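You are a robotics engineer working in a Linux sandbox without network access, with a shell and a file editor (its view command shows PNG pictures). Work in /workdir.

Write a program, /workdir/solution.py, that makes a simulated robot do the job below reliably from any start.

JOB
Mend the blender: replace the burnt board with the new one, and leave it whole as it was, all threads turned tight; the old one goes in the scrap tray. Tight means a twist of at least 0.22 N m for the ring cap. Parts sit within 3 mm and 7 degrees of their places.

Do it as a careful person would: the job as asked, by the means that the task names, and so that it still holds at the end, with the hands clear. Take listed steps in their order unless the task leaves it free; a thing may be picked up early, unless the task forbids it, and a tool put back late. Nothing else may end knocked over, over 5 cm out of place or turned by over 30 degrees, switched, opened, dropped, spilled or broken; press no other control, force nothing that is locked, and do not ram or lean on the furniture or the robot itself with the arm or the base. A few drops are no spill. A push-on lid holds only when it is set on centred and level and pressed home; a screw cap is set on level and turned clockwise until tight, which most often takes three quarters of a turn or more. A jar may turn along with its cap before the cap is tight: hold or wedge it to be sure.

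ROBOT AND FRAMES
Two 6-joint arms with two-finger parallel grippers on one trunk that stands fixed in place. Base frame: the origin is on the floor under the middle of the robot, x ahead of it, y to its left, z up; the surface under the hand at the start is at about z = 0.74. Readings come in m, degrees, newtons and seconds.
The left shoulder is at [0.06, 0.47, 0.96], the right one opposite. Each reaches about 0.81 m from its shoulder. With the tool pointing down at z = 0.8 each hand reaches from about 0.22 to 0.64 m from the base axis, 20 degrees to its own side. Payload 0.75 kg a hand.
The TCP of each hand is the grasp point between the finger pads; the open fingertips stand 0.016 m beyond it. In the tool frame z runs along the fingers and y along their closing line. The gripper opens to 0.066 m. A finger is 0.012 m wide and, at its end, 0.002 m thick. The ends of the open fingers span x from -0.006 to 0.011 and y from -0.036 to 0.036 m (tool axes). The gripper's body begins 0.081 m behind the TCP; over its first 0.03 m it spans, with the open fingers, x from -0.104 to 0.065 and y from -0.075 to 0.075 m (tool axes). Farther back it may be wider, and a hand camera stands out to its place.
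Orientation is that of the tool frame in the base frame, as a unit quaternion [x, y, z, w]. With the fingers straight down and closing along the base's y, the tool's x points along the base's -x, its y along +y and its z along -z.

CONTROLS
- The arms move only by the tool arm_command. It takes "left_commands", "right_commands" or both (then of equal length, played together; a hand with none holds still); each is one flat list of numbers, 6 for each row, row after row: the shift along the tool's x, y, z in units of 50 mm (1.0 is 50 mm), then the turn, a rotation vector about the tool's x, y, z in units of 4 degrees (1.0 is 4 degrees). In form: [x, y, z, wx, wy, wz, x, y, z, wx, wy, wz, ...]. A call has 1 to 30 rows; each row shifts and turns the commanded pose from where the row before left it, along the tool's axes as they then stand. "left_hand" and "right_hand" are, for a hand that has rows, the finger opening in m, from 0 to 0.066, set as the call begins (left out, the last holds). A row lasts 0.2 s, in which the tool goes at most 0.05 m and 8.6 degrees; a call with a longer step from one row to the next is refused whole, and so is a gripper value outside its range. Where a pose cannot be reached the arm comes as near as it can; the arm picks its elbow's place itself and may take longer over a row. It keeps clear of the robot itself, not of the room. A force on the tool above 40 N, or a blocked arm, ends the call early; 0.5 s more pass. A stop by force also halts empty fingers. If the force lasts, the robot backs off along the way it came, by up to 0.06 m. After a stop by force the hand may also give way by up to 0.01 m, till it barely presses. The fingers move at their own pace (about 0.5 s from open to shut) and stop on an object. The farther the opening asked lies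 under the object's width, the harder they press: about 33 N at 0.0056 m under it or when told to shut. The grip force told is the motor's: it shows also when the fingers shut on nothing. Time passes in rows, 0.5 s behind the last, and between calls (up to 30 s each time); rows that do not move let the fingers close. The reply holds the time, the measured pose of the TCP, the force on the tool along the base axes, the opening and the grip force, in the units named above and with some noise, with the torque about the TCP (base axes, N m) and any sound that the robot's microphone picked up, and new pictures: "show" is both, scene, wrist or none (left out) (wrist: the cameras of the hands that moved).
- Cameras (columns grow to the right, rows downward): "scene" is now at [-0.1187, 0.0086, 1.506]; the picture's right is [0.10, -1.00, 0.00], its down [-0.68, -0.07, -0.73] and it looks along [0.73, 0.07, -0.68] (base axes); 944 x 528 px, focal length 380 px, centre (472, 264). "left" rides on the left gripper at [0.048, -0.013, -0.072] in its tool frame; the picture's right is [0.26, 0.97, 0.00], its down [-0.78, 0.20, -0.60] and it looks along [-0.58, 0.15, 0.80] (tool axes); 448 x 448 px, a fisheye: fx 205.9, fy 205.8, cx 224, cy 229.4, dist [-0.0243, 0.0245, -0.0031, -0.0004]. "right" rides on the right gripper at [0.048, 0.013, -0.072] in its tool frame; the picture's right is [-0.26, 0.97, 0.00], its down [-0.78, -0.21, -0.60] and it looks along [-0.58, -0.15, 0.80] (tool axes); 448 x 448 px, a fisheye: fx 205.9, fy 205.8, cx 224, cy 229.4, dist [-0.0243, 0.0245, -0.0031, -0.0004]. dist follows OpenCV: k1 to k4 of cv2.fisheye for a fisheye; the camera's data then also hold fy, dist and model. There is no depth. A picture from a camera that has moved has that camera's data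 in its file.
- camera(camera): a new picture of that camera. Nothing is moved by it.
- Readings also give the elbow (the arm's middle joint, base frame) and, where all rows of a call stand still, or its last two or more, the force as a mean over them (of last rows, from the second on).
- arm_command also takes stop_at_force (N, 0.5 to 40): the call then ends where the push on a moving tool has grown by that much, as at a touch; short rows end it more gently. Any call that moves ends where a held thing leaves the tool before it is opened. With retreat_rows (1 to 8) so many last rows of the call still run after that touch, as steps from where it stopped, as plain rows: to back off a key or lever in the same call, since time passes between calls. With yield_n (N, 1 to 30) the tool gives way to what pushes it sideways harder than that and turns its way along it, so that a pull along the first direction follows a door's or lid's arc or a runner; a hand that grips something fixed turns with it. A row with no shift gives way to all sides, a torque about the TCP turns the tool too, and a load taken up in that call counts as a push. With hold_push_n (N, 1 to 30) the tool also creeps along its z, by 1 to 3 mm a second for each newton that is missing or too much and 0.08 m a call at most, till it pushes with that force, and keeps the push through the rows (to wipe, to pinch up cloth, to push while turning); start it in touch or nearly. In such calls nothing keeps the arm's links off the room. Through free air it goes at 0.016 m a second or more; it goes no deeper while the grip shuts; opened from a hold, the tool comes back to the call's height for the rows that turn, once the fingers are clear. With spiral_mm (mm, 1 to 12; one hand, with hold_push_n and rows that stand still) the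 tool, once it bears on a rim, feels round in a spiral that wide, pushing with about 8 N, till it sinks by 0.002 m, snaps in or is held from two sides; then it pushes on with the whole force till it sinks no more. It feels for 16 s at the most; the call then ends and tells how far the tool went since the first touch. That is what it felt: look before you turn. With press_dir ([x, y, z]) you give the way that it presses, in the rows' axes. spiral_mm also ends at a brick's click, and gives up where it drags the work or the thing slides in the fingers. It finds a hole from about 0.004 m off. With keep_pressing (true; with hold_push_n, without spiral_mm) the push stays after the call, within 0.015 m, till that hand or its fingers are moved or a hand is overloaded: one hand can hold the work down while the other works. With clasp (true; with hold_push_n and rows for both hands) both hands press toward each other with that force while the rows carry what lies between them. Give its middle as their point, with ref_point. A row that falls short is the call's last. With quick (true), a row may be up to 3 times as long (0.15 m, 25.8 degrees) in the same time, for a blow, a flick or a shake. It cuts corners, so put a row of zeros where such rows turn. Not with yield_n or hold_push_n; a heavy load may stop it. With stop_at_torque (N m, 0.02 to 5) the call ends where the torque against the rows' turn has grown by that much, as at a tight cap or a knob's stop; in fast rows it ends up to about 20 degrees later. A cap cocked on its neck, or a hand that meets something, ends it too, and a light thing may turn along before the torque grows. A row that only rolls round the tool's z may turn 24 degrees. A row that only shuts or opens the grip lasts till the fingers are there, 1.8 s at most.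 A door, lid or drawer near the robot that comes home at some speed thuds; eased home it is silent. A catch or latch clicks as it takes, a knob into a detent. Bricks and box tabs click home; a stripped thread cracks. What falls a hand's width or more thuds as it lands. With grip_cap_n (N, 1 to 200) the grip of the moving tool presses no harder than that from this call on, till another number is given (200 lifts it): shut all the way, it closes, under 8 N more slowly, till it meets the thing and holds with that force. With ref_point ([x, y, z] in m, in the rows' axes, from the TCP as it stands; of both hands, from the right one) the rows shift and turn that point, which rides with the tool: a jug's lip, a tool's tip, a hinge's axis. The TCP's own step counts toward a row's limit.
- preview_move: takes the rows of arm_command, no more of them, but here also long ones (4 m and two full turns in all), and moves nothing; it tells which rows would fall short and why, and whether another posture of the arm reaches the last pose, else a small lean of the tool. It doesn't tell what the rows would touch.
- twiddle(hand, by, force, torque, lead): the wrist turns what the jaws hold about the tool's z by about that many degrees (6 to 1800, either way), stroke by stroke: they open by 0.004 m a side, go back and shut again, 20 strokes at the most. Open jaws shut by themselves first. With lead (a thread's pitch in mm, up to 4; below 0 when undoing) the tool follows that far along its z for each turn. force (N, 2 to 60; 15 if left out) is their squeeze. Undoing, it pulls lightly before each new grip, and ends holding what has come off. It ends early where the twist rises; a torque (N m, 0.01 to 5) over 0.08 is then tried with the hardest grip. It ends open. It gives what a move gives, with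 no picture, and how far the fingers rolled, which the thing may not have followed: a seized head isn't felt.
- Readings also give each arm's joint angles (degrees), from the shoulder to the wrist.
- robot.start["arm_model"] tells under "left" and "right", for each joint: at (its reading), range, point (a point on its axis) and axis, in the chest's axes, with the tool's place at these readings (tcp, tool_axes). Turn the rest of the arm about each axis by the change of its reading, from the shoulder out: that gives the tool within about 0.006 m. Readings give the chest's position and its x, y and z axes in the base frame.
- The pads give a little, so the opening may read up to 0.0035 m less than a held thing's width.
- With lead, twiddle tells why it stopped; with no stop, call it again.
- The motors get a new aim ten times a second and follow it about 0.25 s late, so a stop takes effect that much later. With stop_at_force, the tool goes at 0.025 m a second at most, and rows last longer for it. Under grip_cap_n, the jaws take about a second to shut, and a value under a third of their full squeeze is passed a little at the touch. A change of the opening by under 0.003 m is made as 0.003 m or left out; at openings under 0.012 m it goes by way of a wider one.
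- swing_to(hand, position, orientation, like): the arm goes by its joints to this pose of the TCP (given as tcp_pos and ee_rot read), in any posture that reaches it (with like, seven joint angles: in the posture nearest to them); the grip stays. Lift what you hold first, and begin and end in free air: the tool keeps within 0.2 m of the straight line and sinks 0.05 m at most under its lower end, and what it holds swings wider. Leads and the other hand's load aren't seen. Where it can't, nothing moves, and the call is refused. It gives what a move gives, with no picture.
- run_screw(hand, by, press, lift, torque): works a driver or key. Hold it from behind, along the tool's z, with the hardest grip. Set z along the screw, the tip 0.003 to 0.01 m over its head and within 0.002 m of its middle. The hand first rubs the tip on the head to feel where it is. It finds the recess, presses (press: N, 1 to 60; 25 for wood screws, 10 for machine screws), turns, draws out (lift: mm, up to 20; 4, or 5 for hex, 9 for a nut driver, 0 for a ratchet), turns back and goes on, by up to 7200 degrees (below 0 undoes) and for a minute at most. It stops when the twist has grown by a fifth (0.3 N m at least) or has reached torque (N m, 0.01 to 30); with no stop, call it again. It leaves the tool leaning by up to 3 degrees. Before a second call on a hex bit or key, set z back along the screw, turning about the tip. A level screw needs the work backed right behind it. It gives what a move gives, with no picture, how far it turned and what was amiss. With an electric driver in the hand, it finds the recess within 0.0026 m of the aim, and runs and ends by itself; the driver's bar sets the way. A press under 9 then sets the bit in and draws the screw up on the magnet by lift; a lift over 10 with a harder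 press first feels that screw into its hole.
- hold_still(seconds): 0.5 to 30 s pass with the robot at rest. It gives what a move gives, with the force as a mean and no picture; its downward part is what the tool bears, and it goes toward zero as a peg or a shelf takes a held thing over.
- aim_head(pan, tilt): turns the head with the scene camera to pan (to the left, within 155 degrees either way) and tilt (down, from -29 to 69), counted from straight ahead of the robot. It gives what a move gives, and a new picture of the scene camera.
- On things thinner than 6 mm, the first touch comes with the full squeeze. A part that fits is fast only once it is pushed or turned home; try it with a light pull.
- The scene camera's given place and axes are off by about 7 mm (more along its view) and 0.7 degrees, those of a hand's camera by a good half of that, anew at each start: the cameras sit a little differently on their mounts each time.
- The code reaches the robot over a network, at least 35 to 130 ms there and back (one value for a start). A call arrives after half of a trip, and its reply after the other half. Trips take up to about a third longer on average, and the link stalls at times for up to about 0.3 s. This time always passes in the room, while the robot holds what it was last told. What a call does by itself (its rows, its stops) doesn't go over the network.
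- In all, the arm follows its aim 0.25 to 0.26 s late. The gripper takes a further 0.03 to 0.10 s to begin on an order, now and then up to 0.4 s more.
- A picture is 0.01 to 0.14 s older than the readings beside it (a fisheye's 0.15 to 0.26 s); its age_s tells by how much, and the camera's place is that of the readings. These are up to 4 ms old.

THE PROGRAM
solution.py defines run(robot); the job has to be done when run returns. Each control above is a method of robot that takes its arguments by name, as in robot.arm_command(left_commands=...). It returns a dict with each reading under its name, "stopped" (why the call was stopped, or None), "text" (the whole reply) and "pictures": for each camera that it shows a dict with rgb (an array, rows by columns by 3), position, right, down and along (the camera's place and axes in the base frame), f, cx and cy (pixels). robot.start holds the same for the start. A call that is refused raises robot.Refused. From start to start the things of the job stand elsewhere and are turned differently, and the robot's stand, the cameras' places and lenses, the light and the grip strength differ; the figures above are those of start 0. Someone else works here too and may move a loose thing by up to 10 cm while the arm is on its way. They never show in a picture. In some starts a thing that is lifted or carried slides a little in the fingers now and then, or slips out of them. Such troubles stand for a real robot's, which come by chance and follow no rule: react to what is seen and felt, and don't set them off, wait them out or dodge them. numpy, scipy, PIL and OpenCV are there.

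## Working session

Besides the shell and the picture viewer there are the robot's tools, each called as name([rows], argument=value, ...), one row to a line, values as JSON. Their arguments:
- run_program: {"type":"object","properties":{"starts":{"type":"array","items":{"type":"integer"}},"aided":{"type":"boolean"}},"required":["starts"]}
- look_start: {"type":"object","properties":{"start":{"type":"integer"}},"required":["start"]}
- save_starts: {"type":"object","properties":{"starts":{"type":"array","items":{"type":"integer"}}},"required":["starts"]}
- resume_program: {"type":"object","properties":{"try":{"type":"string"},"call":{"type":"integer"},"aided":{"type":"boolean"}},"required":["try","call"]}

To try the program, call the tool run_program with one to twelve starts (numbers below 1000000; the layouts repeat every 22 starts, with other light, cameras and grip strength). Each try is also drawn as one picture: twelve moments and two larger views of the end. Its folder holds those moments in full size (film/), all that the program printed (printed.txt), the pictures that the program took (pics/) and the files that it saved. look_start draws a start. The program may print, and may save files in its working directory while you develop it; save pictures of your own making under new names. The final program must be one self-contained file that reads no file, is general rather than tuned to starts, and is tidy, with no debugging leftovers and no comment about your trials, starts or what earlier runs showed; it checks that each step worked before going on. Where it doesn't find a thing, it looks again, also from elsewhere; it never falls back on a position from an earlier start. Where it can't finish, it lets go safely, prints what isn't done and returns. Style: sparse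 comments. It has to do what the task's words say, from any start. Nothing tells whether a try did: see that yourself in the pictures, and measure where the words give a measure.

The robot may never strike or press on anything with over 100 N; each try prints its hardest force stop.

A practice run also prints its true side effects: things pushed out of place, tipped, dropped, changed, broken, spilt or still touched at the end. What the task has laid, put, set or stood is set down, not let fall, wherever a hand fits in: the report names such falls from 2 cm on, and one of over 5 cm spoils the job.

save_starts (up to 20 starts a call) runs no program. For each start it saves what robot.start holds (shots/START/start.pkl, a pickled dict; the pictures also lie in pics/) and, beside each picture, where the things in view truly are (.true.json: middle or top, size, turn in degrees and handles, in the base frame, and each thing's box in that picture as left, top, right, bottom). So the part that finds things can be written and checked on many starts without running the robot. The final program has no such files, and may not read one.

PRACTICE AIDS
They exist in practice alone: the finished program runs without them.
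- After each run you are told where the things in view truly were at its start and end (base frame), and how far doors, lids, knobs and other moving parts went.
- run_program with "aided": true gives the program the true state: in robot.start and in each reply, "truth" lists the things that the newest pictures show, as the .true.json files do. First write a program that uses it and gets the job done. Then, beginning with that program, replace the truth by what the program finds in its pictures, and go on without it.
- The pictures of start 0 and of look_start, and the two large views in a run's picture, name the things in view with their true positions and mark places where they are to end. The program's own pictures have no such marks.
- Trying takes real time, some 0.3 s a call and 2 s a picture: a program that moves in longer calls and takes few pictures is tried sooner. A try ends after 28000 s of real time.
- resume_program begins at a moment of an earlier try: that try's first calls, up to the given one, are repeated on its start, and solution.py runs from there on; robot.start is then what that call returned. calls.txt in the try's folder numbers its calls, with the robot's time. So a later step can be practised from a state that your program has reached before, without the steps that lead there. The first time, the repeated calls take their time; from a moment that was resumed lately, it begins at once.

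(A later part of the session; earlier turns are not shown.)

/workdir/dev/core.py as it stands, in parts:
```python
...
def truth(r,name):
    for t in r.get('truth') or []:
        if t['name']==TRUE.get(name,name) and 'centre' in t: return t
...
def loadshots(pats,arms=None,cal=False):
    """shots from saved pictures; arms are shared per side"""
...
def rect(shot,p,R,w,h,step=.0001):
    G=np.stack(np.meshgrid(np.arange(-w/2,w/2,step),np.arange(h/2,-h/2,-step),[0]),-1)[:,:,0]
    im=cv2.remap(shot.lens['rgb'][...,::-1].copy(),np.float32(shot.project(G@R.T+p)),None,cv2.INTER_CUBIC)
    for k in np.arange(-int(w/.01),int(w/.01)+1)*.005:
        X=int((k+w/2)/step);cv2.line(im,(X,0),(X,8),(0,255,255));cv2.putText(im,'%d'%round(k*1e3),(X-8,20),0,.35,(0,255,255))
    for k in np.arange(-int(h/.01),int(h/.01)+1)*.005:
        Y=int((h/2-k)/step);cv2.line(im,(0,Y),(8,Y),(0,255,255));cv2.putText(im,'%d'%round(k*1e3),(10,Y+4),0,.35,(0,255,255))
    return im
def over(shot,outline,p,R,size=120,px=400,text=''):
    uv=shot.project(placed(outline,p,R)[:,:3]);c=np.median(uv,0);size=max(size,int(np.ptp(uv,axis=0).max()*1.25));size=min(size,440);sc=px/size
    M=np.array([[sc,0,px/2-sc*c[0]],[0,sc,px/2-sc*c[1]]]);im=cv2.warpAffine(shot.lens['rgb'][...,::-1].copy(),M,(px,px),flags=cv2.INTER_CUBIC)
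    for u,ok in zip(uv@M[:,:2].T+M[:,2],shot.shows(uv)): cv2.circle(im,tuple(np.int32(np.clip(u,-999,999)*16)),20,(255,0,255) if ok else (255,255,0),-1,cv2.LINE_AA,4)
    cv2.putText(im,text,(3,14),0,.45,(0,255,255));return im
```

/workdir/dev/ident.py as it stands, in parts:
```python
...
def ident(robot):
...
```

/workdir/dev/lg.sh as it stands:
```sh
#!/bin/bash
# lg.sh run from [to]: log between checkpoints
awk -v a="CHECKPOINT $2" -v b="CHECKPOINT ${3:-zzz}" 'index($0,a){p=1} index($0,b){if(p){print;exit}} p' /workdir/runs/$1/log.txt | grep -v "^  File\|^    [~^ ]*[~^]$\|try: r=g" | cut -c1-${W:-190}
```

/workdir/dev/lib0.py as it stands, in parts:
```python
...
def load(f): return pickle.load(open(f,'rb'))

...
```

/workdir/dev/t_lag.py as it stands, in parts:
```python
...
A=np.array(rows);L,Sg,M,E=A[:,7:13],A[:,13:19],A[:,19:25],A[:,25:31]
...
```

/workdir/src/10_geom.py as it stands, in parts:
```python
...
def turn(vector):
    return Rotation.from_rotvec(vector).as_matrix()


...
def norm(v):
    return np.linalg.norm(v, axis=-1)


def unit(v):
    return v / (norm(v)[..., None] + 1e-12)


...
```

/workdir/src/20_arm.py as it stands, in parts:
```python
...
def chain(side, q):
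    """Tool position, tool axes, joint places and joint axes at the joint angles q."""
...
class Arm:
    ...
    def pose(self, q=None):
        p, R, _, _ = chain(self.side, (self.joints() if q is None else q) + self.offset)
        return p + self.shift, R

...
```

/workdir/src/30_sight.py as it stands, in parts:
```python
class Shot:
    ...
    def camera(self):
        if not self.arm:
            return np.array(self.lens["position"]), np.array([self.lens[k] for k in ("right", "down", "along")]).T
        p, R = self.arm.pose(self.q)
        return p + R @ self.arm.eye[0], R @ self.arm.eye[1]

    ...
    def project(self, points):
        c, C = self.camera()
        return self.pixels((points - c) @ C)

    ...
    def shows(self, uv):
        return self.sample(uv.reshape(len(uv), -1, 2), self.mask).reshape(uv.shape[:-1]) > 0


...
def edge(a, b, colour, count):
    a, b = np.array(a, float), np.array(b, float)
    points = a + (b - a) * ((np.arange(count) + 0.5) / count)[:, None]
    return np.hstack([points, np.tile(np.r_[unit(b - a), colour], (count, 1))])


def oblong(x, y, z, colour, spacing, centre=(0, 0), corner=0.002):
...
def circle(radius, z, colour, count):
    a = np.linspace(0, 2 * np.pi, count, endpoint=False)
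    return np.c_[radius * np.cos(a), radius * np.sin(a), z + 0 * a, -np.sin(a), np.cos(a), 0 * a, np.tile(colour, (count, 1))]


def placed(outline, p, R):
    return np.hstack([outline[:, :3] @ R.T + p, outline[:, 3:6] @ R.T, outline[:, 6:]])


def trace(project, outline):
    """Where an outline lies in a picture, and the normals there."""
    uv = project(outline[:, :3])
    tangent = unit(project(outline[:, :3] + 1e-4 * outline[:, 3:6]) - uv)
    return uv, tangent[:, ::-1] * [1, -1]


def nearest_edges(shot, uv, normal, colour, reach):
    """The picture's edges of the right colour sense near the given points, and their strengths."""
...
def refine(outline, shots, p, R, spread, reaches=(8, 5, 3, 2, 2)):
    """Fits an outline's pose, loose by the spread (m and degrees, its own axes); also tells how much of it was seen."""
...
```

```bash
cd /workdir && cat >> dev/t_lag.py <<'E'
Rr=np.zeros_like(L)
for j in range(6):
  for s in (1,-1):
    m=(Sg[:,j]==s)&(M[:,j]*s>.05);cols={1:[3,4,5],2:[4,5],4:[5]}.get(j,[])
    X=np.c_[np.ones(len(A)),A[:,cols]];c=np.linalg.lstsq(X[m],L[m,j],rcond=None)[0];k=Sg[:,j]==s;Rr[k,j]=(L[:,j]-X@c)[k]
print('autocorr')
for k in (1,2,3,5,8,15,30,60): print(k,(Rr[k:]*Rr[:-k]).mean(0)/Rr.var(0))
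print(np.corrcoef(Rr.T))
B=Rr.reshape(-1,10,6);print('within pose sd',(B-B.mean(1,keepdims=True)).std((0,1))*1.054,'between',B.mean(1).std(0))
W=(B-B.mean(1,keepdims=True)).reshape(-1,6);print(np.corrcoef(W.T))
E
python3 dev/t_lag.py | tail -23
```

```text
j6 -1 n 917/970 [ 0.04] sd 0.29 1st/2nd [-0.00  0.00] L [ 0.03  0.09  0.03  0.07 -0.05 -0.02] R [-0.13 -0.05  0.02 -0.02 -0.19  0.04]
autocorr
1 [ 0.52  0.61  0.58  0.32  0.55  0.37]
2 [ 0.37  0.48  0.45  0.15  0.46  0.20]
3 [ 0.34  0.45  0.42  0.17  0.43  0.21]
5 [ 0.30  0.41  0.38  0.11  0.44  0.15]
8 [ 0.29  0.31  0.30 -0.02  0.40  0.05]
15 [ 0.26  0.29  0.27 -0.01  0.37  0.06]
30 [ 0.18  0.19  0.22 -0.00  0.32  0.04]
60 [ 0.14  0.17  0.14 -0.05  0.23 -0.04]
[[ 1.00 -0.01  0.03 -0.07 -0.02  0.34]
 [-0.01  1.00 -0.51 -0.03 -0.03 -0.03]
 [ 0.03 -0.51  1.00  0.01 -0.67 -0.02]
 [-0.07 -0.03  0.01  1.00  0.01 -0.78]
 [-0.02 -0.03 -0.67  0.01  1.00  0.06]
 [ 0.34 -0.03 -0.02 -0.78  0.06  1.00]]
within pose sd [ 0.11  0.13  0.18  0.27  0.21  0.27] between [ 0.09  0.14  0.18  0.17  0.22  0.19]
[[ 1.00 -0.02 -0.01 -0.08  0.05  0.27]
 [-0.02  1.00 -0.56 -0.02  0.19  0.01]
 [-0.01 -0.56  1.00  0.04 -0.63 -0.04]
 [-0.08 -0.02  0.04  1.00 -0.01 -0.78]
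 [ 0.05  0.19 -0.63 -0.01  1.00  0.05]
 [ 0.27  0.01 -0.04 -0.78  0.05  1.00]]
```

```bash
cd /workdir && cat > dev/t_lag2.py <<'E'
import sys;sys.path.insert(0,'/workdir/dev')
from core import *
np.set_printoptions(precision=2,formatter={'float':lambda x:'%5.2f'%x})
def lag2(side,q):
    p,_,places,_=chain(side,q);upper,fore,hand=np.diff(np.vstack([places[[0,2,4]],p]),axis=0)@unit((places[4]-places[0])*FLAT)
    return np.radians([[-0.11,1.35*upper+0.4*hand,-0.04,-0.05,0.9*hand-0.16,-0.1],[0.14,0.55+5.35*upper+3.5*fore+hand,0.65+0.4*hand,0.05,0.3+0.65*hand,0.1]])
D=[]
for f in sorted(glob.glob('runs/043_*/ident.pkl')):
  for d in pickle.load(open(f,'rb')):
    p,R,pl,ax=chain(d['side'],d['q']);u=unit((pl[4]-pl[0])*FLAT);B=np.array([u,np.cross(EZ,u),EZ])
    s=d['t']>d['q0'];L=d['q']-d['cmd']
    D.append((f+d['side'],L-np.where(s,*lag(d['side'],d['t'])),L-np.where(s,*lag2(d['side'],d['t'])),np.cross(ax,p+R@PAD-pl)@B.T,np.degrees(d['q'][2]),d['k']))
q3=np.array([d[4] for d in D]);K=np.array([d[5] for d in D])
for m in(1,2):
  for g in (0,.1,.2,.3,.5):
    E=[];key=None
    for d in D:
        if d[0]!=key: key=d[0];trim=np.zeros(6)
        e=d[m]-trim;trim+=g*e;E.append(e@d[3]*1e3)
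    E=np.array(E);print(m,g,*[np.sqrt((E[(q3>a)&(q3<b)&(K>1)]**2).mean(0)) for a,b in((0,60),(60,85),(85,180))])
E
python3 dev/t_lag2.py
```

```text
1 0 [ 0.67  1.05  1.43] [ 1.04  0.84  1.81] [ 1.23  0.81  1.87]
1 0.1 [ 0.69  0.67  1.93] [ 0.92  0.87  1.78] [ 1.13  0.69  1.51]
1 0.2 [ 0.68  0.64  1.68] [ 0.91  0.86  1.63] [ 1.11  0.68  1.45]
1 0.3 [ 0.69  0.63  1.59] [ 0.90  0.83  1.56] [ 1.10  0.67  1.42]
1 0.5 [ 0.73  0.64  1.56] [ 0.92  0.82  1.55] [ 1.10  0.67  1.42]
2 0 [ 0.62  1.00  1.13] [ 0.79  0.85  1.20] [ 0.90  0.77  1.26]
2 0.1 [ 0.60  0.64  1.30] [ 0.73  0.86  1.10] [ 0.73  0.67  0.93]
2 0.2 [ 0.60  0.62  1.17] [ 0.71  0.84  1.08] [ 0.70  0.66  0.90]
2 0.3 [ 0.61  0.62  1.13] [ 0.70  0.81  1.06] [ 0.69  0.65  0.89]
2 0.5 [ 0.63  0.62  1.13] [ 0.70  0.79  1.05] [ 0.70  0.65  0.91]
```

```bash
cd /workdir && cat > /tmp/t.py <<'E'
import sys;sys.path.insert(0,'/workdir/dev')
from core import *
np.set_printoptions(precision=1,formatter={'float':lambda x:'%5.1f'%x})
BOARD=np.vstack([NEW_EDGES,CONTACTS]);ims=[]
for run in ('041_start0','041_start4','041_start6','041_start9'):
  fs=sorted(glob.glob(f'runs/{run}/p*checkhold-new.pkl'))
  for f in fs[-3:]:
    s=loadshots(f,cal=True)[0];p,R,g=s.things['new board']
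    tp,tR=s.arm.pose(s.q);R=tR@g[1].T;p=tp+tR@PAD-R@(g[0]*[1,0,1]);t=truth(dict(truth=s.truth),'new board')
    su,p1,R1=refine(BOARD,[s],p,R,[.012,.001,.012,15,20,4],(5,3,2,2,1.5,1.5))
    b=s.things['board block'];tb=truth(dict(truth=s.truth),'board block')
    print(f[5:20],'%.2f'%su,np.degrees(np.arcsin(R1[2])),'T tilt',t['tilt'],np.diff(t['foot_top_z'])*1e3,'rel est',(p1-b[0]+R1[:,2]*-.004)*1e3,'true',(np.array(t['centre'])-tb['centre']-EZ*.009)*1e3, 'hand',np.degrees(np.arcsin(tR[2])), {k:v for k,v in t.items() if k in('axes','quat','size')})
  ims.append(over(s,np.vstack([placed(BOARD,p1,R1),placed(BLOCK,b[0],b[1])]),np.zeros(3),np.eye(3),px=800,text=run))
print(t)
cv2.imwrite('/tmp/a.png',np.vstack([np.hstack(ims[:2]),np.hstack(ims[2:])]))
E
python3 /tmp/t.py
```

```text
041_start0/p041 1.00 [-88.1   0.8   1.7] T tilt 1 [ 52.0] rel est [  1.9  -1.6  41.3] true [  0.0  -1.0  42.0] hand [-52.5  -0.9 -37.5] {'size': [0.03, 0.01, 0.052]}
041_start0/p042 1.00 [-89.3   0.5  -0.5] T tilt 3 [ 53.0] rel est [  5.4  -1.1  43.6] true [  3.0  -1.0  44.0] hand [-54.5  -0.6 -35.5] {'size': [0.03, 0.01, 0.052]}
041_start0/p043 1.00 [-89.9   0.1  -0.1] T tilt 2 [ 52.0] rel est [  0.3   0.3  41.6] true [ -2.0   1.0  42.0] hand [-53.9  -0.2 -36.1] {'size': [0.03, 0.01, 0.052]}
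041_start4/p032 0.98 [-89.8  -0.1   0.1] T tilt 3 [ 52.0] rel est [  2.7  -2.2  40.0] true [  1.0  -2.0  40.0] hand [-64.0   0.1 -26.0] {'size': [0.03, 0.01, 0.052]}
041_start4/p033 0.98 [-89.5   0.3  -0.3] T tilt 4 [ 53.0] rel est [  3.2  -1.5  40.7] true [  2.0  -1.0  41.0] hand [-64.2  -0.3 -25.8] {'size': [0.03, 0.01, 0.052]}
041_start4/p034 1.00 [-89.5  -0.5   0.0] T tilt 3 [ 53.0] rel est [  4.7   0.7  41.1] true [  3.0   1.0  41.0] hand [-64.0   0.2 -26.0] {'size': [0.03, 0.01, 0.052]}
041_start6/p029 0.96 [ -3.5  -0.2  86.5] T tilt 85 [ 14.0] rel est [-165.6 107.1  35.0] true [-166.0 106.0  36.0] hand [  4.0   0.8 -85.9] {'size': [0.03, 0.01, 0.052]}
041_start6/p035 1.00 [-89.2   0.1  -0.8] T tilt 2 [ 53.0] rel est [  5.9  -2.5  48.9] true [  5.0  -3.0  50.0] hand [-51.4  -0.4 -38.6] {'size': [0.03, 0.01, 0.052]}
041_start6/p036 1.00 [-89.5   0.1   0.5] T tilt 1 [ 52.0] rel est [  4.5  -1.5  38.9] true [  3.0  -1.0  40.0] hand [-51.2  -0.3 -38.8] {'size': [0.03, 0.01, 0.052]}
041_start9/p048 1.00 [-85.2   1.1  -4.7] T tilt 5 [ 53.0] rel est [  5.1  -2.4  40.1] true [  2.0  -2.0  41.0] hand [-56.5  -1.3 -33.5] {'size': [0.03, 0.01, 0.052]}
041_start9/p049 0.44 [-87.3   0.7  -2.6] T tilt 2 [ 53.0] rel est [  2.2  -3.8  39.8] true [  0.0  -4.0  36.0] hand [-56.7  -0.8 -33.3] {'size': [0.03, 0.01, 0.052]}
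041_start9/p050 1.00 [-86.5   1.3  -3.3] T tilt 4 [ 53.0] rel est [  6.8  -6.6  40.3] true [  4.0  -6.0  41.0] hand [-58.2  -1.3 -31.7] {'size': [0.03, 0.01, 0.052]}
{'name': 'new board', 'centre': [0.536, 0.264, 0.798], 'size': [0.03, 0.01, 0.052], 'yaw': 88.0, 'tilt': 4, 'foot_top_z': [0.771, 0.824]}
```

View /tmp/a.png

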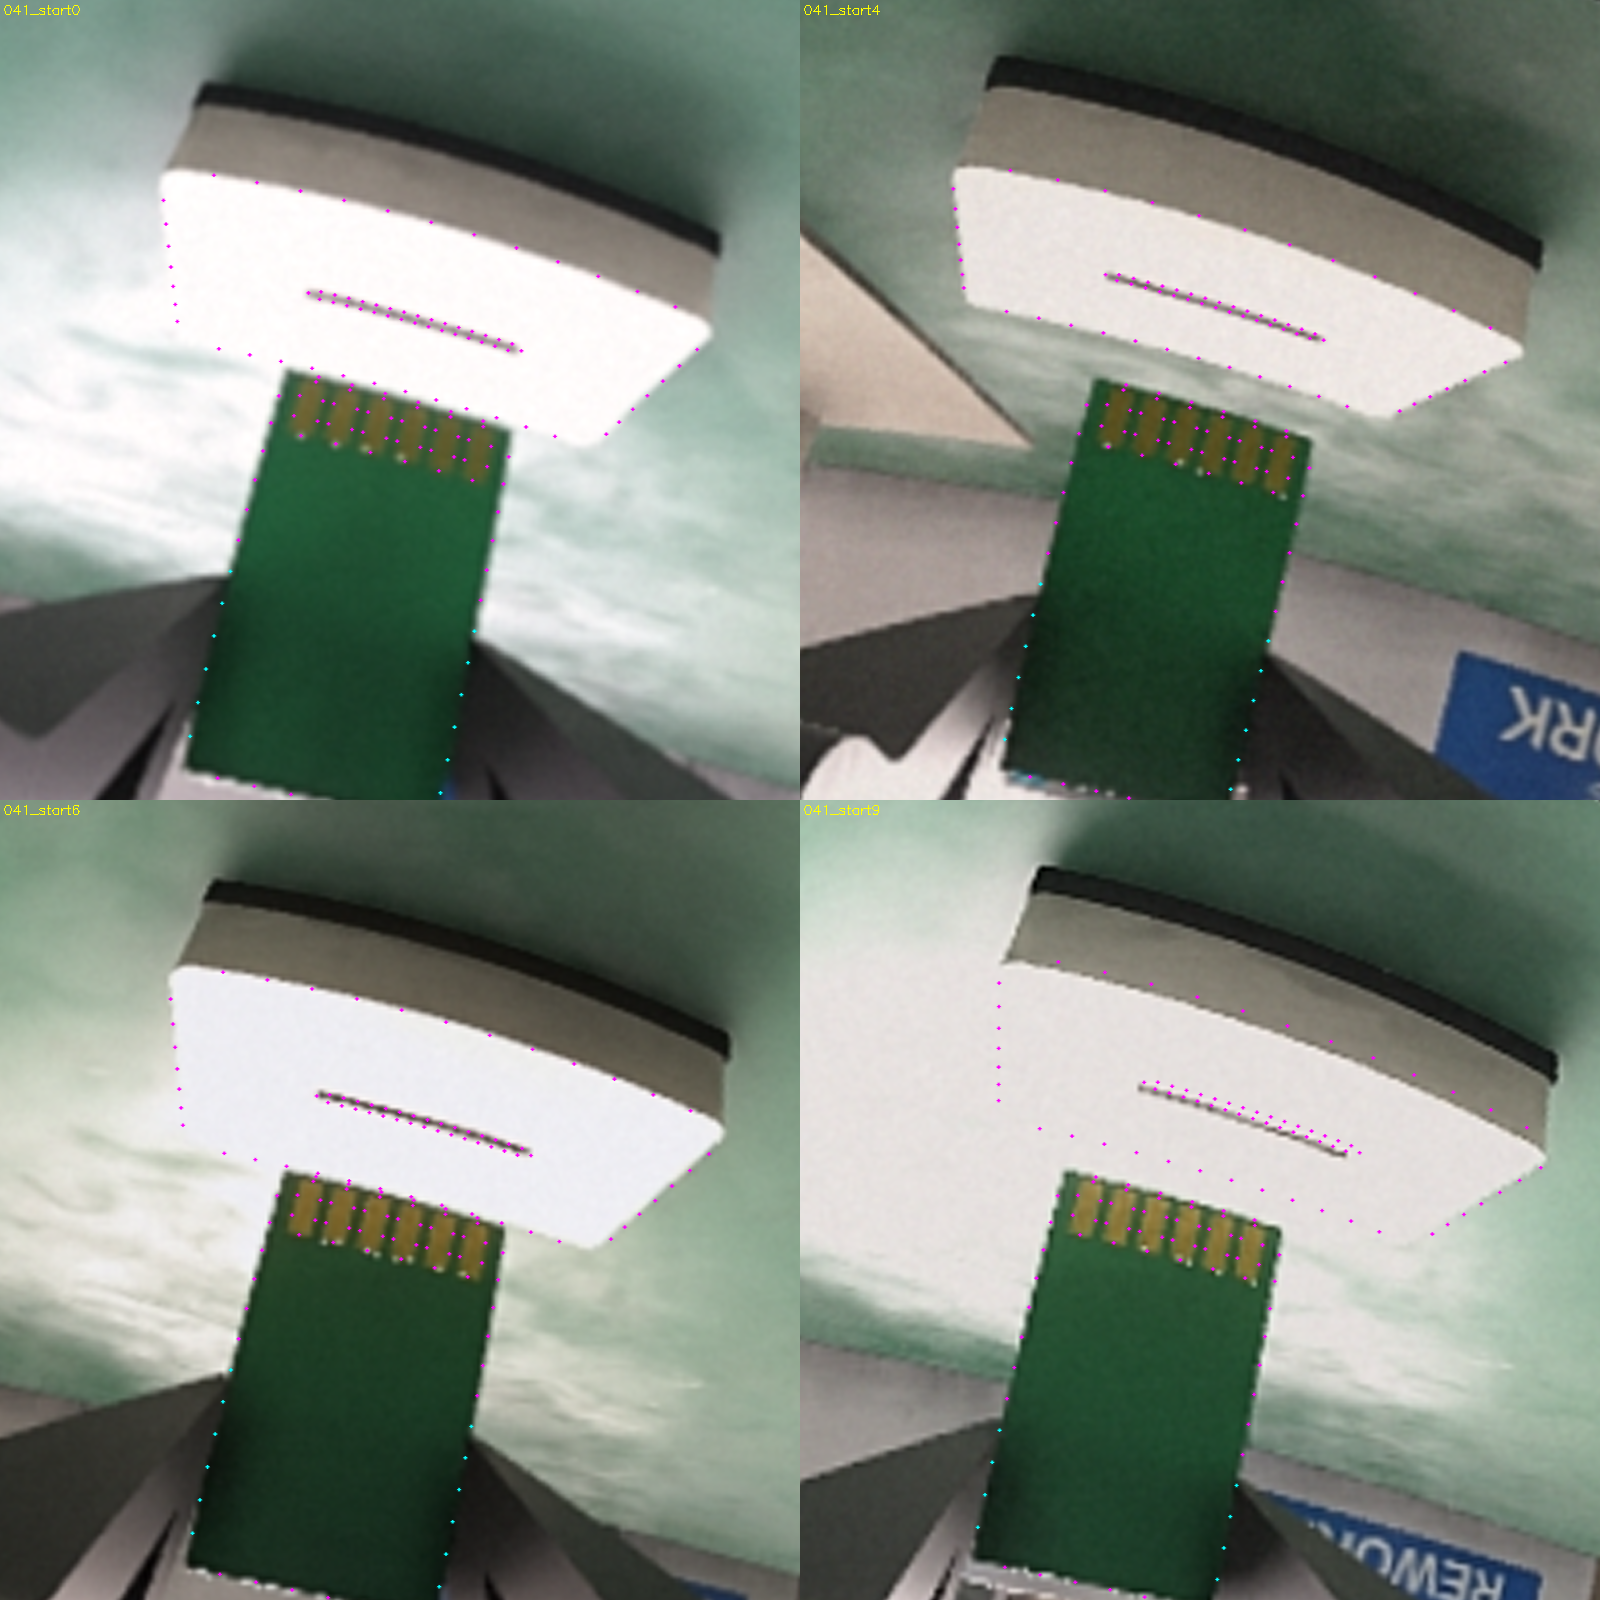

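```bash
cd /workdir && cat > dev/t_board.py <<'E'
import sys;sys.path.insert(0,'/workdir/dev')
from core import *
np.set_printoptions(precision=2,formatter={'float':lambda x:'%5.2f'%x})
def model(a):
    pitch,w,x0,x1=a
    return np.vstack([oblong(0.052,0.03,0.0008,GREEN,0.004)]+[np.vstack([edge([x1,y-.001,.0008],[x1,y+.001,.0008],GOLD,1),edge([x0,y+.001,.0008],[x0,y-.001,.0008],GOLD,1),edge([x1-.001,y+w/2,.0008],[x0+.001,y+w/2,.0008],GOLD,3),edge([x0+.001,y-w/2,.0008],[x1-.001,y-w/2,.0008],GOLD,3)]) for y in pitch*np.arange(-2.5,3)])
a0=np.array([.0044,.003,.0172,.0252]);M=model(a0);gold=M[:,6]==GOLD[0];ims=[];data=[]
for f in sorted(glob.glob('runs/041_*/p*checkhold-new.pkl')+glob.glob('runs/041_*/p*take-new.pkl')):
    s=loadshots(f,cal=True)[0];p,R,g=s.things['new board']
    if g is not None: tp,tR=s.arm.pose(s.q);R=tR@g[1].T;p=tp+tR@PAD-R@(g[0]*[1,0,1])
    su,p,R=refine(M,[s],p,R,[.012,.001,.012,15,20,4],(5,3,2,2,1.5,1.5))
    if su<.85: continue
    uv,n=trace(s.project,placed(M,p,R));fd,st=nearest_edges(s,uv,n,M[:,6:],1.5);ok=s.shows(uv)&(st>4)
    def mis(x): 
        return np.r_[(((s.project(model(a0+[x[6],0,x[7],x[7]])[:,:3]@(R@turn(x[3:6])).T+p+R@x[:3])-fd)*n).sum(1)+np.where(gold,x[8],x[9]))[ok],x[9]*float(sys.argv[1])]
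    r=least_squares(mis,np.zeros(10),x_scale=[1e-3]*3+[.01]*3+[1e-4,1e-3,.3,.3],loss='cauchy',f_scale=.3);x=r.x
    t=truth(dict(truth=s.truth),'new board');R1=R@turn(x[3:6])
    print(f[9:32],'d %.0f'%(norm(s.camera()[0]-p)*1e3),'pitch %.3f shift %.2f'%(4.4+x[6]*1e3,x[7]*1e3),'bias',x[8:],'dz %.1f'%(x[2]*1e3),'tilt %.1f T %d'%(np.degrees(np.arccos(-R1[2,0])),t['tilt']),'rms %.2f'%r.fun.std())
    ims.append(rect(s,p+R@x[:3]+R1[:,2]*.0008,R1,.06,.04,.00008))
cv2.imwrite('/tmp/a.png',np.vstack([np.hstack(ims[0:2]),np.hstack(ims[4:6]),np.hstack(ims[-6:-4])]))
E
python3 dev/t_board.py 0.5
```

```text
start0/p030_right_take- d 117 pitch 3.848 shift -1.26 bias [ 0.59  2.24] dz 5.0 tilt 87.9 T 86 rms 0.37
start0/p036_left_take-n d 130 pitch 4.290 shift -1.30 bias [ 0.43  0.91] dz 3.8 tilt 85.6 T 86 rms 0.29
start0/p037_left_checkh d 103 pitch 4.509 shift -0.00 bias [ 0.23 -0.09] dz -1.4 tilt 0.7 T 2 rms 0.13
start0/p038_left_checkh d 102 pitch 4.537 shift 0.08 bias [ 0.22 -0.22] dz -2.0 tilt 1.8 T 2 rms 0.15
start0/p039_left_checkh d 102 pitch 4.510 shift 0.01 bias [ 0.28 -0.08] dz -1.2 tilt 2.5 T 1 rms 0.12
start0/p040_left_checkh d 102 pitch 4.524 shift 0.04 bias [ 0.23 -0.14] dz -1.1 tilt 2.0 T 1 rms 0.14
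start0/p041_left_checkh d 103 pitch 4.496 shift -0.12 bias [ 0.25 -0.04] dz -0.6 tilt 2.7 T 1 rms 0.13
start0/p042_left_checkh d 102 pitch 4.501 shift -0.09 bias [ 0.24 -0.04] dz -0.5 tilt 0.7 T 3 rms 0.14
start0/p043_left_checkh d 102 pitch 4.497 shift -0.09 bias [ 0.24 -0.04] dz -0.7 tilt 0.6 T 2 rms 0.13
start4/p028_left_take-n d 133 pitch 4.459 shift 0.10 bias [ 0.29 -0.48] dz -2.1 tilt 105.0 T 101 rms 0.28
start4/p029_left_checkh d 105 pitch 4.428 shift -0.19 bias [ 0.28  0.16] dz 0.3 tilt 2.7 T 1 rms 0.13
start4/p030_left_checkh d 105 pitch 4.417 shift -0.16 bias [ 0.29  0.20] dz 0.3 tilt 0.5 T 3 rms 0.14
start4/p031_left_checkh d 105 pitch 4.388 shift -0.19 bias [ 0.30  0.39] dz 0.5 tilt 0.7 T 4 rms 0.15
start4/p032_left_checkh d 105 pitch 4.367 shift -0.30 bias [ 0.31  0.47] dz 0.9 tilt 0.6 T 3 rms 0.29
start4/p033_left_checkh d 105 pitch 4.366 shift -0.30 bias [ 0.28  0.52] dz 1.0 tilt 0.9 T 4 rms 0.22
start4/p034_left_checkh d 105 pitch 4.375 shift -0.22 bias [ 0.30  0.39] dz 0.6 tilt 0.6 T 3 rms 0.15
start6/p028_left_take-n d 124 pitch 4.335 shift -1.12 bias [ 0.40  0.56] dz 1.7 tilt 87.1 T 86 rms 0.15
start6/p029_left_checkh d 95 pitch 4.437 shift -0.58 bias [ 0.29  0.09] dz -0.5 tilt 87.7 T 85 rms 0.15
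start6/p034_left_take-n d 125 pitch 4.392 shift -0.59 bias [ 0.31  0.20] dz 0.2 tilt 87.6 T 86 rms 0.21
start6/p035_left_checkh d 97 pitch 4.502 shift 0.20 bias [ 0.16 -0.34] dz -1.5 tilt 0.6 T 2 rms 0.13
start6/p036_left_checkh d 97 pitch 4.484 shift 0.23 bias [ 0.17 -0.24] dz -1.3 tilt 2.3 T 1 rms 0.15
start9/p028_left_take-n d 131 pitch 4.312 shift -1.82 bias [ 0.19  1.00] dz 4.2 tilt 87.6 T 86 rms 0.33
start9/p029_left_checkh d 105 pitch 4.462 shift -0.40 bias [ 0.33 -0.02] dz -1.3 tilt 86.5 T 84 rms 0.12
start9/p034_left_take-n d 135 pitch 4.350 shift -0.97 bias [ 0.35  0.48] dz 1.8 tilt 85.7 T 86 rms 0.24
start9/p035_left_checkh d 106 pitch 4.467 shift -0.11 bias [ 0.20 -0.09] dz -0.8 tilt 1.6 T 2 rms 0.15
start9/p036_left_checkh d 105 pitch 4.453 shift -0.23 bias [ 0.23  0.03] dz -0.3 tilt 4.8 T 4 rms 0.21
start9/p037_left_checkh d 106 pitch 4.461 shift -0.10 bias [ 0.20 -0.03] dz -0.6 tilt 5.3 T 6 rms 0.15
start9/p038_left_checkh d 106 pitch 4.458 shift -0.11 bias [ 0.22  0.03] dz -0.4 tilt 4.9 T 5 rms 0.15
start9/p039_left_checkh d 106 pitch 4.461 shift -0.07 bias [ 0.20  0.00] dz -0.6 tilt 4.9 T 5 rms 0.16
start9/p040_left_checkh d 105 pitch 4.476 shift 0.01 bias [ 0.19 -0.10] dz -1.0 tilt 3.9 T 5 rms 0.17
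start9/p041_left_checkh d 105 pitch 4.459 shift -0.05 bias [ 0.22  0.01] dz -0.5 tilt 4.9 T 5 rms 0.17
start9/p042_left_checkh d 105 pitch 4.478 shift -0.01 bias [ 0.19 -0.17] dz -1.0 tilt 3.4 T 5 rms 0.15
start9/p043_left_checkh d 106 pitch 4.478 shift 0.02 bias [ 0.19 -0.15] dz -1.0 tilt 4.2 T 6 rms 0.15
start9/p044_left_checkh d 105 pitch 4.480 shift -0.00 bias [ 0.19 -0.17] dz -1.0 tilt 4.3 T 6 rms 0.14
start9/p045_left_checkh d 106 pitch 4.488 shift 0.10 bias [ 0.18 -0.18] dz -1.2 tilt 3.9 T 6 rms 0.16
start9/p046_left_checkh d 105 pitch 4.472 shift -0.04 bias [ 0.19 -0.13] dz -0.9 tilt 4.2 T 5 rms 0.15
start9/p047_left_checkh d 106 pitch 4.465 shift -0.02 bias [ 0.21 -0.10] dz -0.8 tilt 4.2 T 6 rms 0.14
start9/p048_left_checkh d 105 pitch 4.455 shift -0.07 bias [ 0.21 -0.02] dz -0.6 tilt 4.3 T 5 rms 0.15
start9/p050_left_checkh d 105 pitch 4.431 shift -0.12 bias [ 0.23  0.11] dz -0.0 tilt 3.5 T 4 rms 0.15
```

View /tmp/a.png

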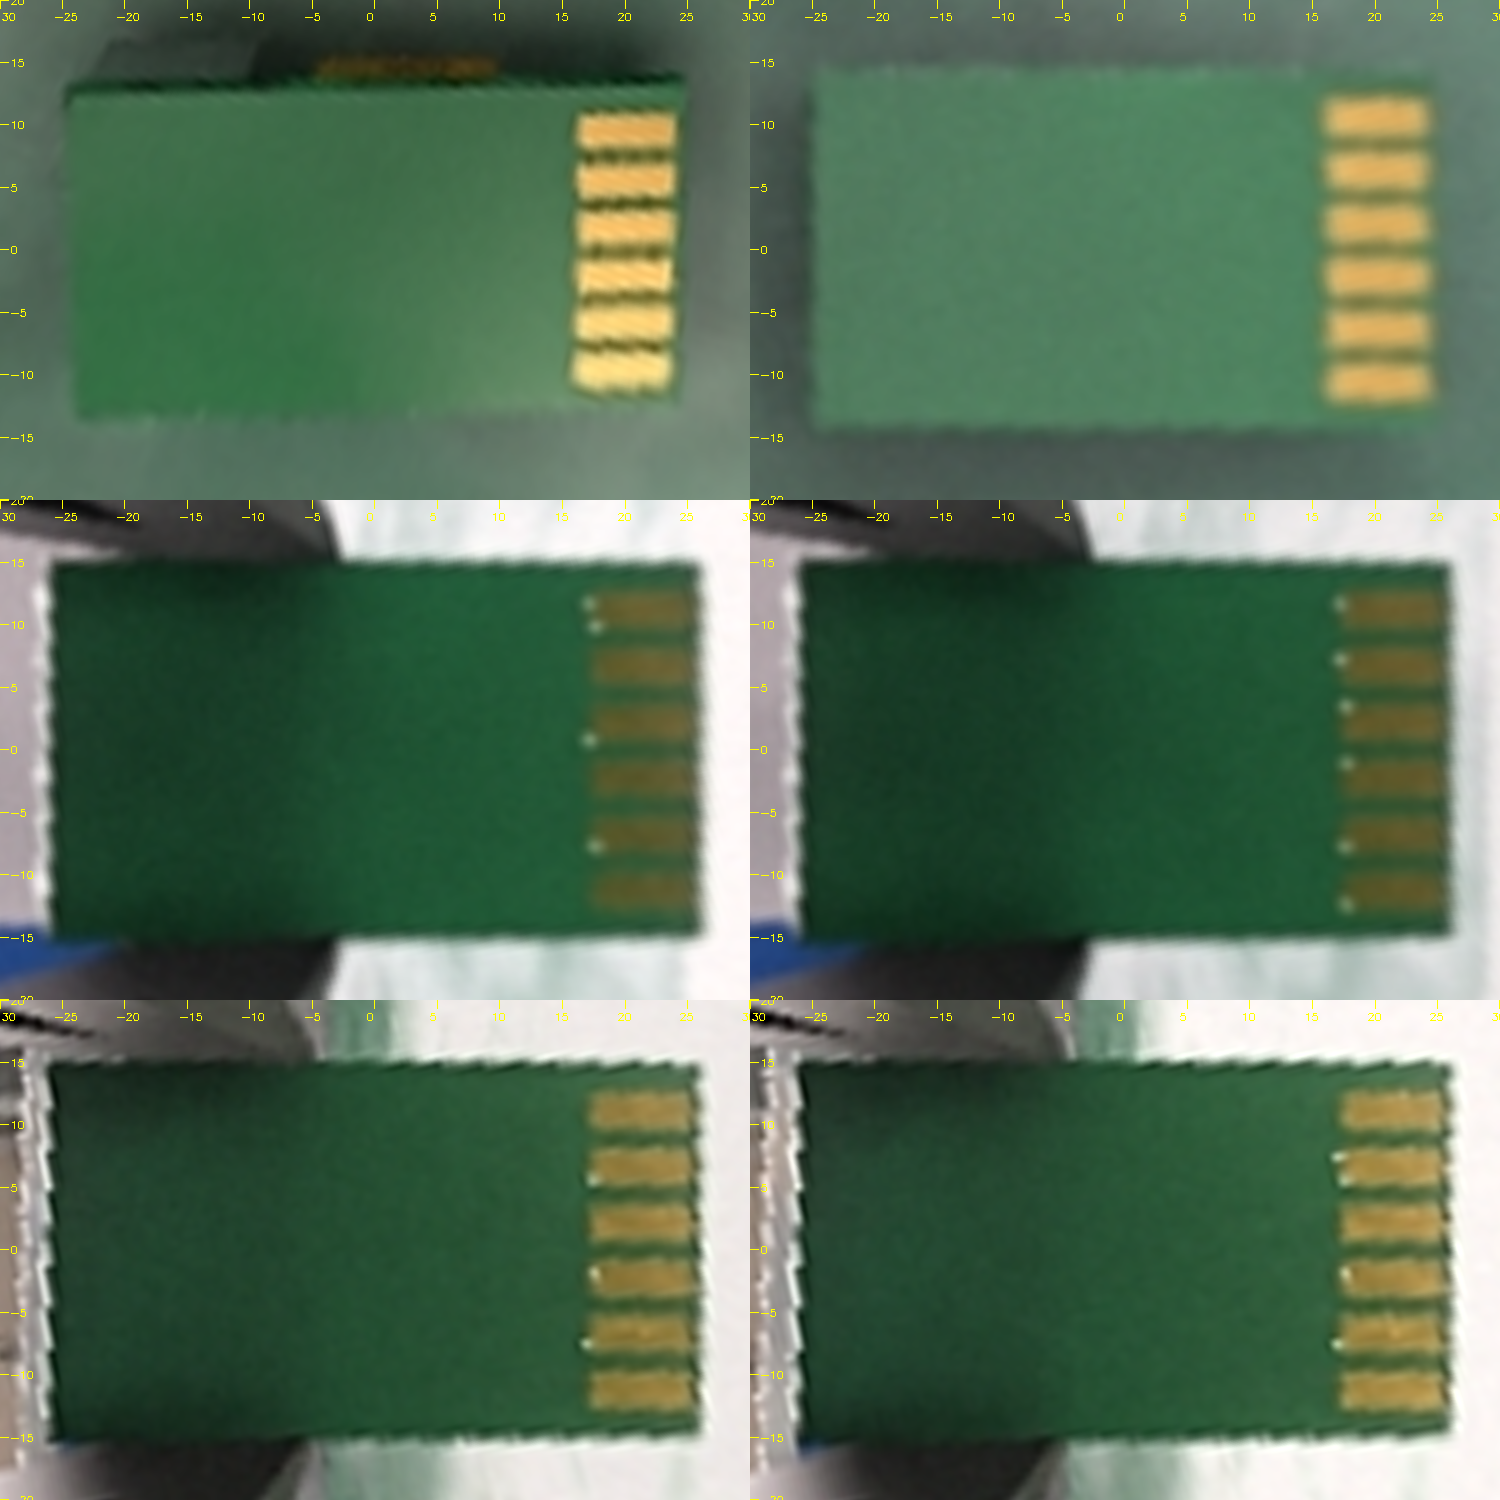

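```bash
cd /workdir && cat > /tmp/t.py <<'E'
import sys;sys.path.insert(0,'/workdir/dev')
from core import *
s=loadshots('runs/032_start0/p047*',cal=True)[0];p,R,_=s.things['blender']
ol=np.vstack([NEST]+[circle(r,z-NEST_TOP,LIGHT,40) for r,z in((.0285,.7655),(.0285,.866),(.0255,.941))])
im=cv2.resize(s.lens['rgb'][...,::-1],None,fx=2.2,fy=2.2,interpolation=cv2.INTER_CUBIC)
for u in s.project(placed(ol,p,R)[:,:3]): cv2.circle(im,tuple(np.int32((u+.5)*2.2)),2,(255,0,255),-1)
cv2.imwrite('/tmp/a.png',im)
E
python3 /tmp/t.py; for r in 0 4 6 9; do dev/lg.sh 041_start$r survey stand_board | grep -v "pic\|travel\|grip"; done; grep -h "knob" runs/041_start[06]/log.txt | grep "inspect"
```

```text
== CHECKPOINT survey call 0 t 0.0 real 0 cpu 0
swing -> left
swing -> right
calibrate [ 0.   0.1 -0.4  0.9 -0.4 -2.6] (0.0 0.0 -0.5) (46.0 -9.6 -74.7) 511
search [('0.37', '(422.0 68.0 765.5)', -6), ('0.12', '(262.0 628.0 765.5)', -90), ('0.12', '(644.0 62.0 765.5)', -90)]
refine 0.64 moved (0.2 -0.1 -1.2) [0.  0.1 5.6]
calibrate [ 0.   0.1 -0.2 -0.4 -2.   2. ] (0.0 0.0 1.2) (50.9 15.6 -70.8) 916
search [('0.29', '(430.0 68.0 765.5)', 6), ('0.13', '(454.0 -272.0 765.5)', -90), ('0.12', '(266.0 234.0 765.5)', -90)]
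refine 0.62 moved (-0.1 1.0 -0.6) [ 0.   0.  -5.8]
search [('0.85', '(484.0 268.0 757.0)', -6), ('0.56', '(422.0 106.0 757.0)', -90), ('0.47', '(624.0 78.0 757.0)', -90)]
search [('0.60', '(462.0 -232.0 775.0)', -6), ('0.22', '(680.0 -268.0 775.0)', -90), ('0.21', '(456.0 -338.0 775.0)', -6)]
== CHECKPOINT stand_board call 85 t 223.4 real 109 cpu 10
== CHECKPOINT survey call 0 t 0.0 real 0 cpu 0
swing -> left
swing -> right
calibrate [ 0.   0.1  0.2 -0.6 -1.4  1. ] (0.0 0.0 -7.2) (49.9 -13.2 -78.7) 401
search [('0.20', '(520.0 176.0 765.5)', -6), ('0.10', '(456.0 24.0 765.5)', 18), ('0.10', '(550.0 -152.0 765.5)', -90)]
refine 0.54 moved (3.6 -3.2 -9.9) [0.1 0.3 6.2]
calibrate [ 0.   0.2 -0.1  2.5 -1.6  1.2] (0.0 0.0 4.0) (53.0 11.8 -66.8) 297
search [('0.20', '(510.0 156.0 765.5)', 78), ('0.12', '(750.0 -106.0 765.5)', -90), ('0.10', '(540.0 -154.0 765.5)', 6)]
refine 0.44 moved (6.5 7.9 -6.2) [-0.4  0.   9.6]
search [('0.80', '(684.0 348.0 757.0)', -18), ('0.49', '(524.0 208.0 757.0)', -90), ('0.46', '(724.0 -136.0 757.0)', 54)]
search [('0.56', '(570.0 -110.0 775.0)', 6), ('0.20', '(770.0 -72.0 775.0)', -90), ('0.19', '(586.0 -248.0 775.0)', -90)]
== CHECKPOINT stand_board call 85 t 218.9 real 108 cpu 10
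== CHECKPOINT survey call 0 t 0.0 real 0 cpu 0
swing -> left
swing -> right
calibrate [ 0.  -0.2  0.2  0.5 -0.2 -0.8] (0.0 0.0 0.4) (49.1 -11.5 -67.7) 542
search [('0.37', '(420.0 120.0 765.5)', -6), ('0.13', '(386.0 -56.0 765.5)', -90), ('0.13', '(480.0 -222.0 765.5)', -90)]
refine 0.62 moved (-0.0 -1.2 -0.3) [ 0.1 -0.2  5.7]
calibrate [ 0.   0.1 -0.  -0.4  0.8 -0.4] (0.0 0.0 -0.6) (45.6 8.2 -70.1) 612
search [('0.28', '(418.0 116.0 765.5)', 6), ('0.13', '(446.0 -220.0 765.5)', -90), ('0.12', '(476.0 316.0 765.5)', -6)]
refine 0.54 moved (2.1 3.1 -2.4) [-0.1 -0.2 -6.3]
search [('0.84', '(480.0 320.0 757.0)', -6), ('0.51', '(422.0 156.0 757.0)', -90), ('0.47', '(758.0 118.0 757.0)', -90)]
search [('0.61', '(460.0 -182.0 775.0)', 6), ('0.21', '(700.0 -236.0 775.0)', -90), ('0.20', '(454.0 -288.0 775.0)', -6)]
== CHECKPOINT stand_board call 85 t 222.9 real 110 cpu 10
== CHECKPOINT survey call 0 t 0.0 real 0 cpu 0
swing -> left
swing -> right
calibrate [ 0.   0.2 -0.5  0.   2.  -2.1] (0.0 0.0 -0.7) (53.2 -14.9 -76.7) 317
search [('0.32', '(466.0 70.0 765.5)', -6), ('0.14', '(764.0 -12.0 765.5)', -78), ('0.13', '(284.0 610.0 765.5)', -6)]
refine 0.62 moved (-0.2 -0.1 0.1) [-0.2 -0.1  6. ]
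calibrate [ 0.   0.5 -0.6  3.3  1.2  0.9] (0.0 0.0 2.9) (47.2 12.8 -73.9) 692
search [('0.31', '(460.0 80.0 765.5)', 6), ('0.12', '(274.0 60.0 765.5)', 6), ('0.11', '(604.0 -172.0 765.5)', 6)]
refine 0.58 moved (-0.8 0.1 -1.5) [-0.2 -0.  -5.4]
search [('0.82', '(526.0 270.0 757.0)', -6), ('0.51', '(468.0 108.0 757.0)', -90), ('0.40', '(764.0 6.0 757.0)', -78)]
search [('0.73', '(512.0 -230.0 775.0)', 6), ('0.22', '(506.0 -126.0 775.0)', 6), ('0.22', '(682.0 -80.0 775.0)', 18)]
== CHECKPOINT stand_board call 85 t 215.0 real 108 cpu 10
inspect knob (422.2 67.9 967.0)[yaw -0.4 z [ 0.  0. 90.]] TRUE [0.42, 0.07, 0.96] yaw -90.0 tilt 0 z [0.954, 0.967]
inspect -> True knob (421.3 67.0 966.7)[yaw -0.4 z [-0.  -0.  89.9]] TRUE [0.419, 0.069, 0.96] yaw -90.0 tilt 0 z [0.954, 0.967]
inspect knob (420.0 118.8 967.0)[yaw -0.3 z [ 0.  0. 90.]] TRUE [0.421, 0.119, 0.96] yaw -90.0 tilt 0 z [0.954, 0.967]
inspect -> True knob (420.1 117.6 966.5)[yaw -0.3 z [-0. -0. 90.]] TRUE [0.421, 0.119, 0.96] yaw -89.0 tilt 0 z [0.954, 0.967]
```

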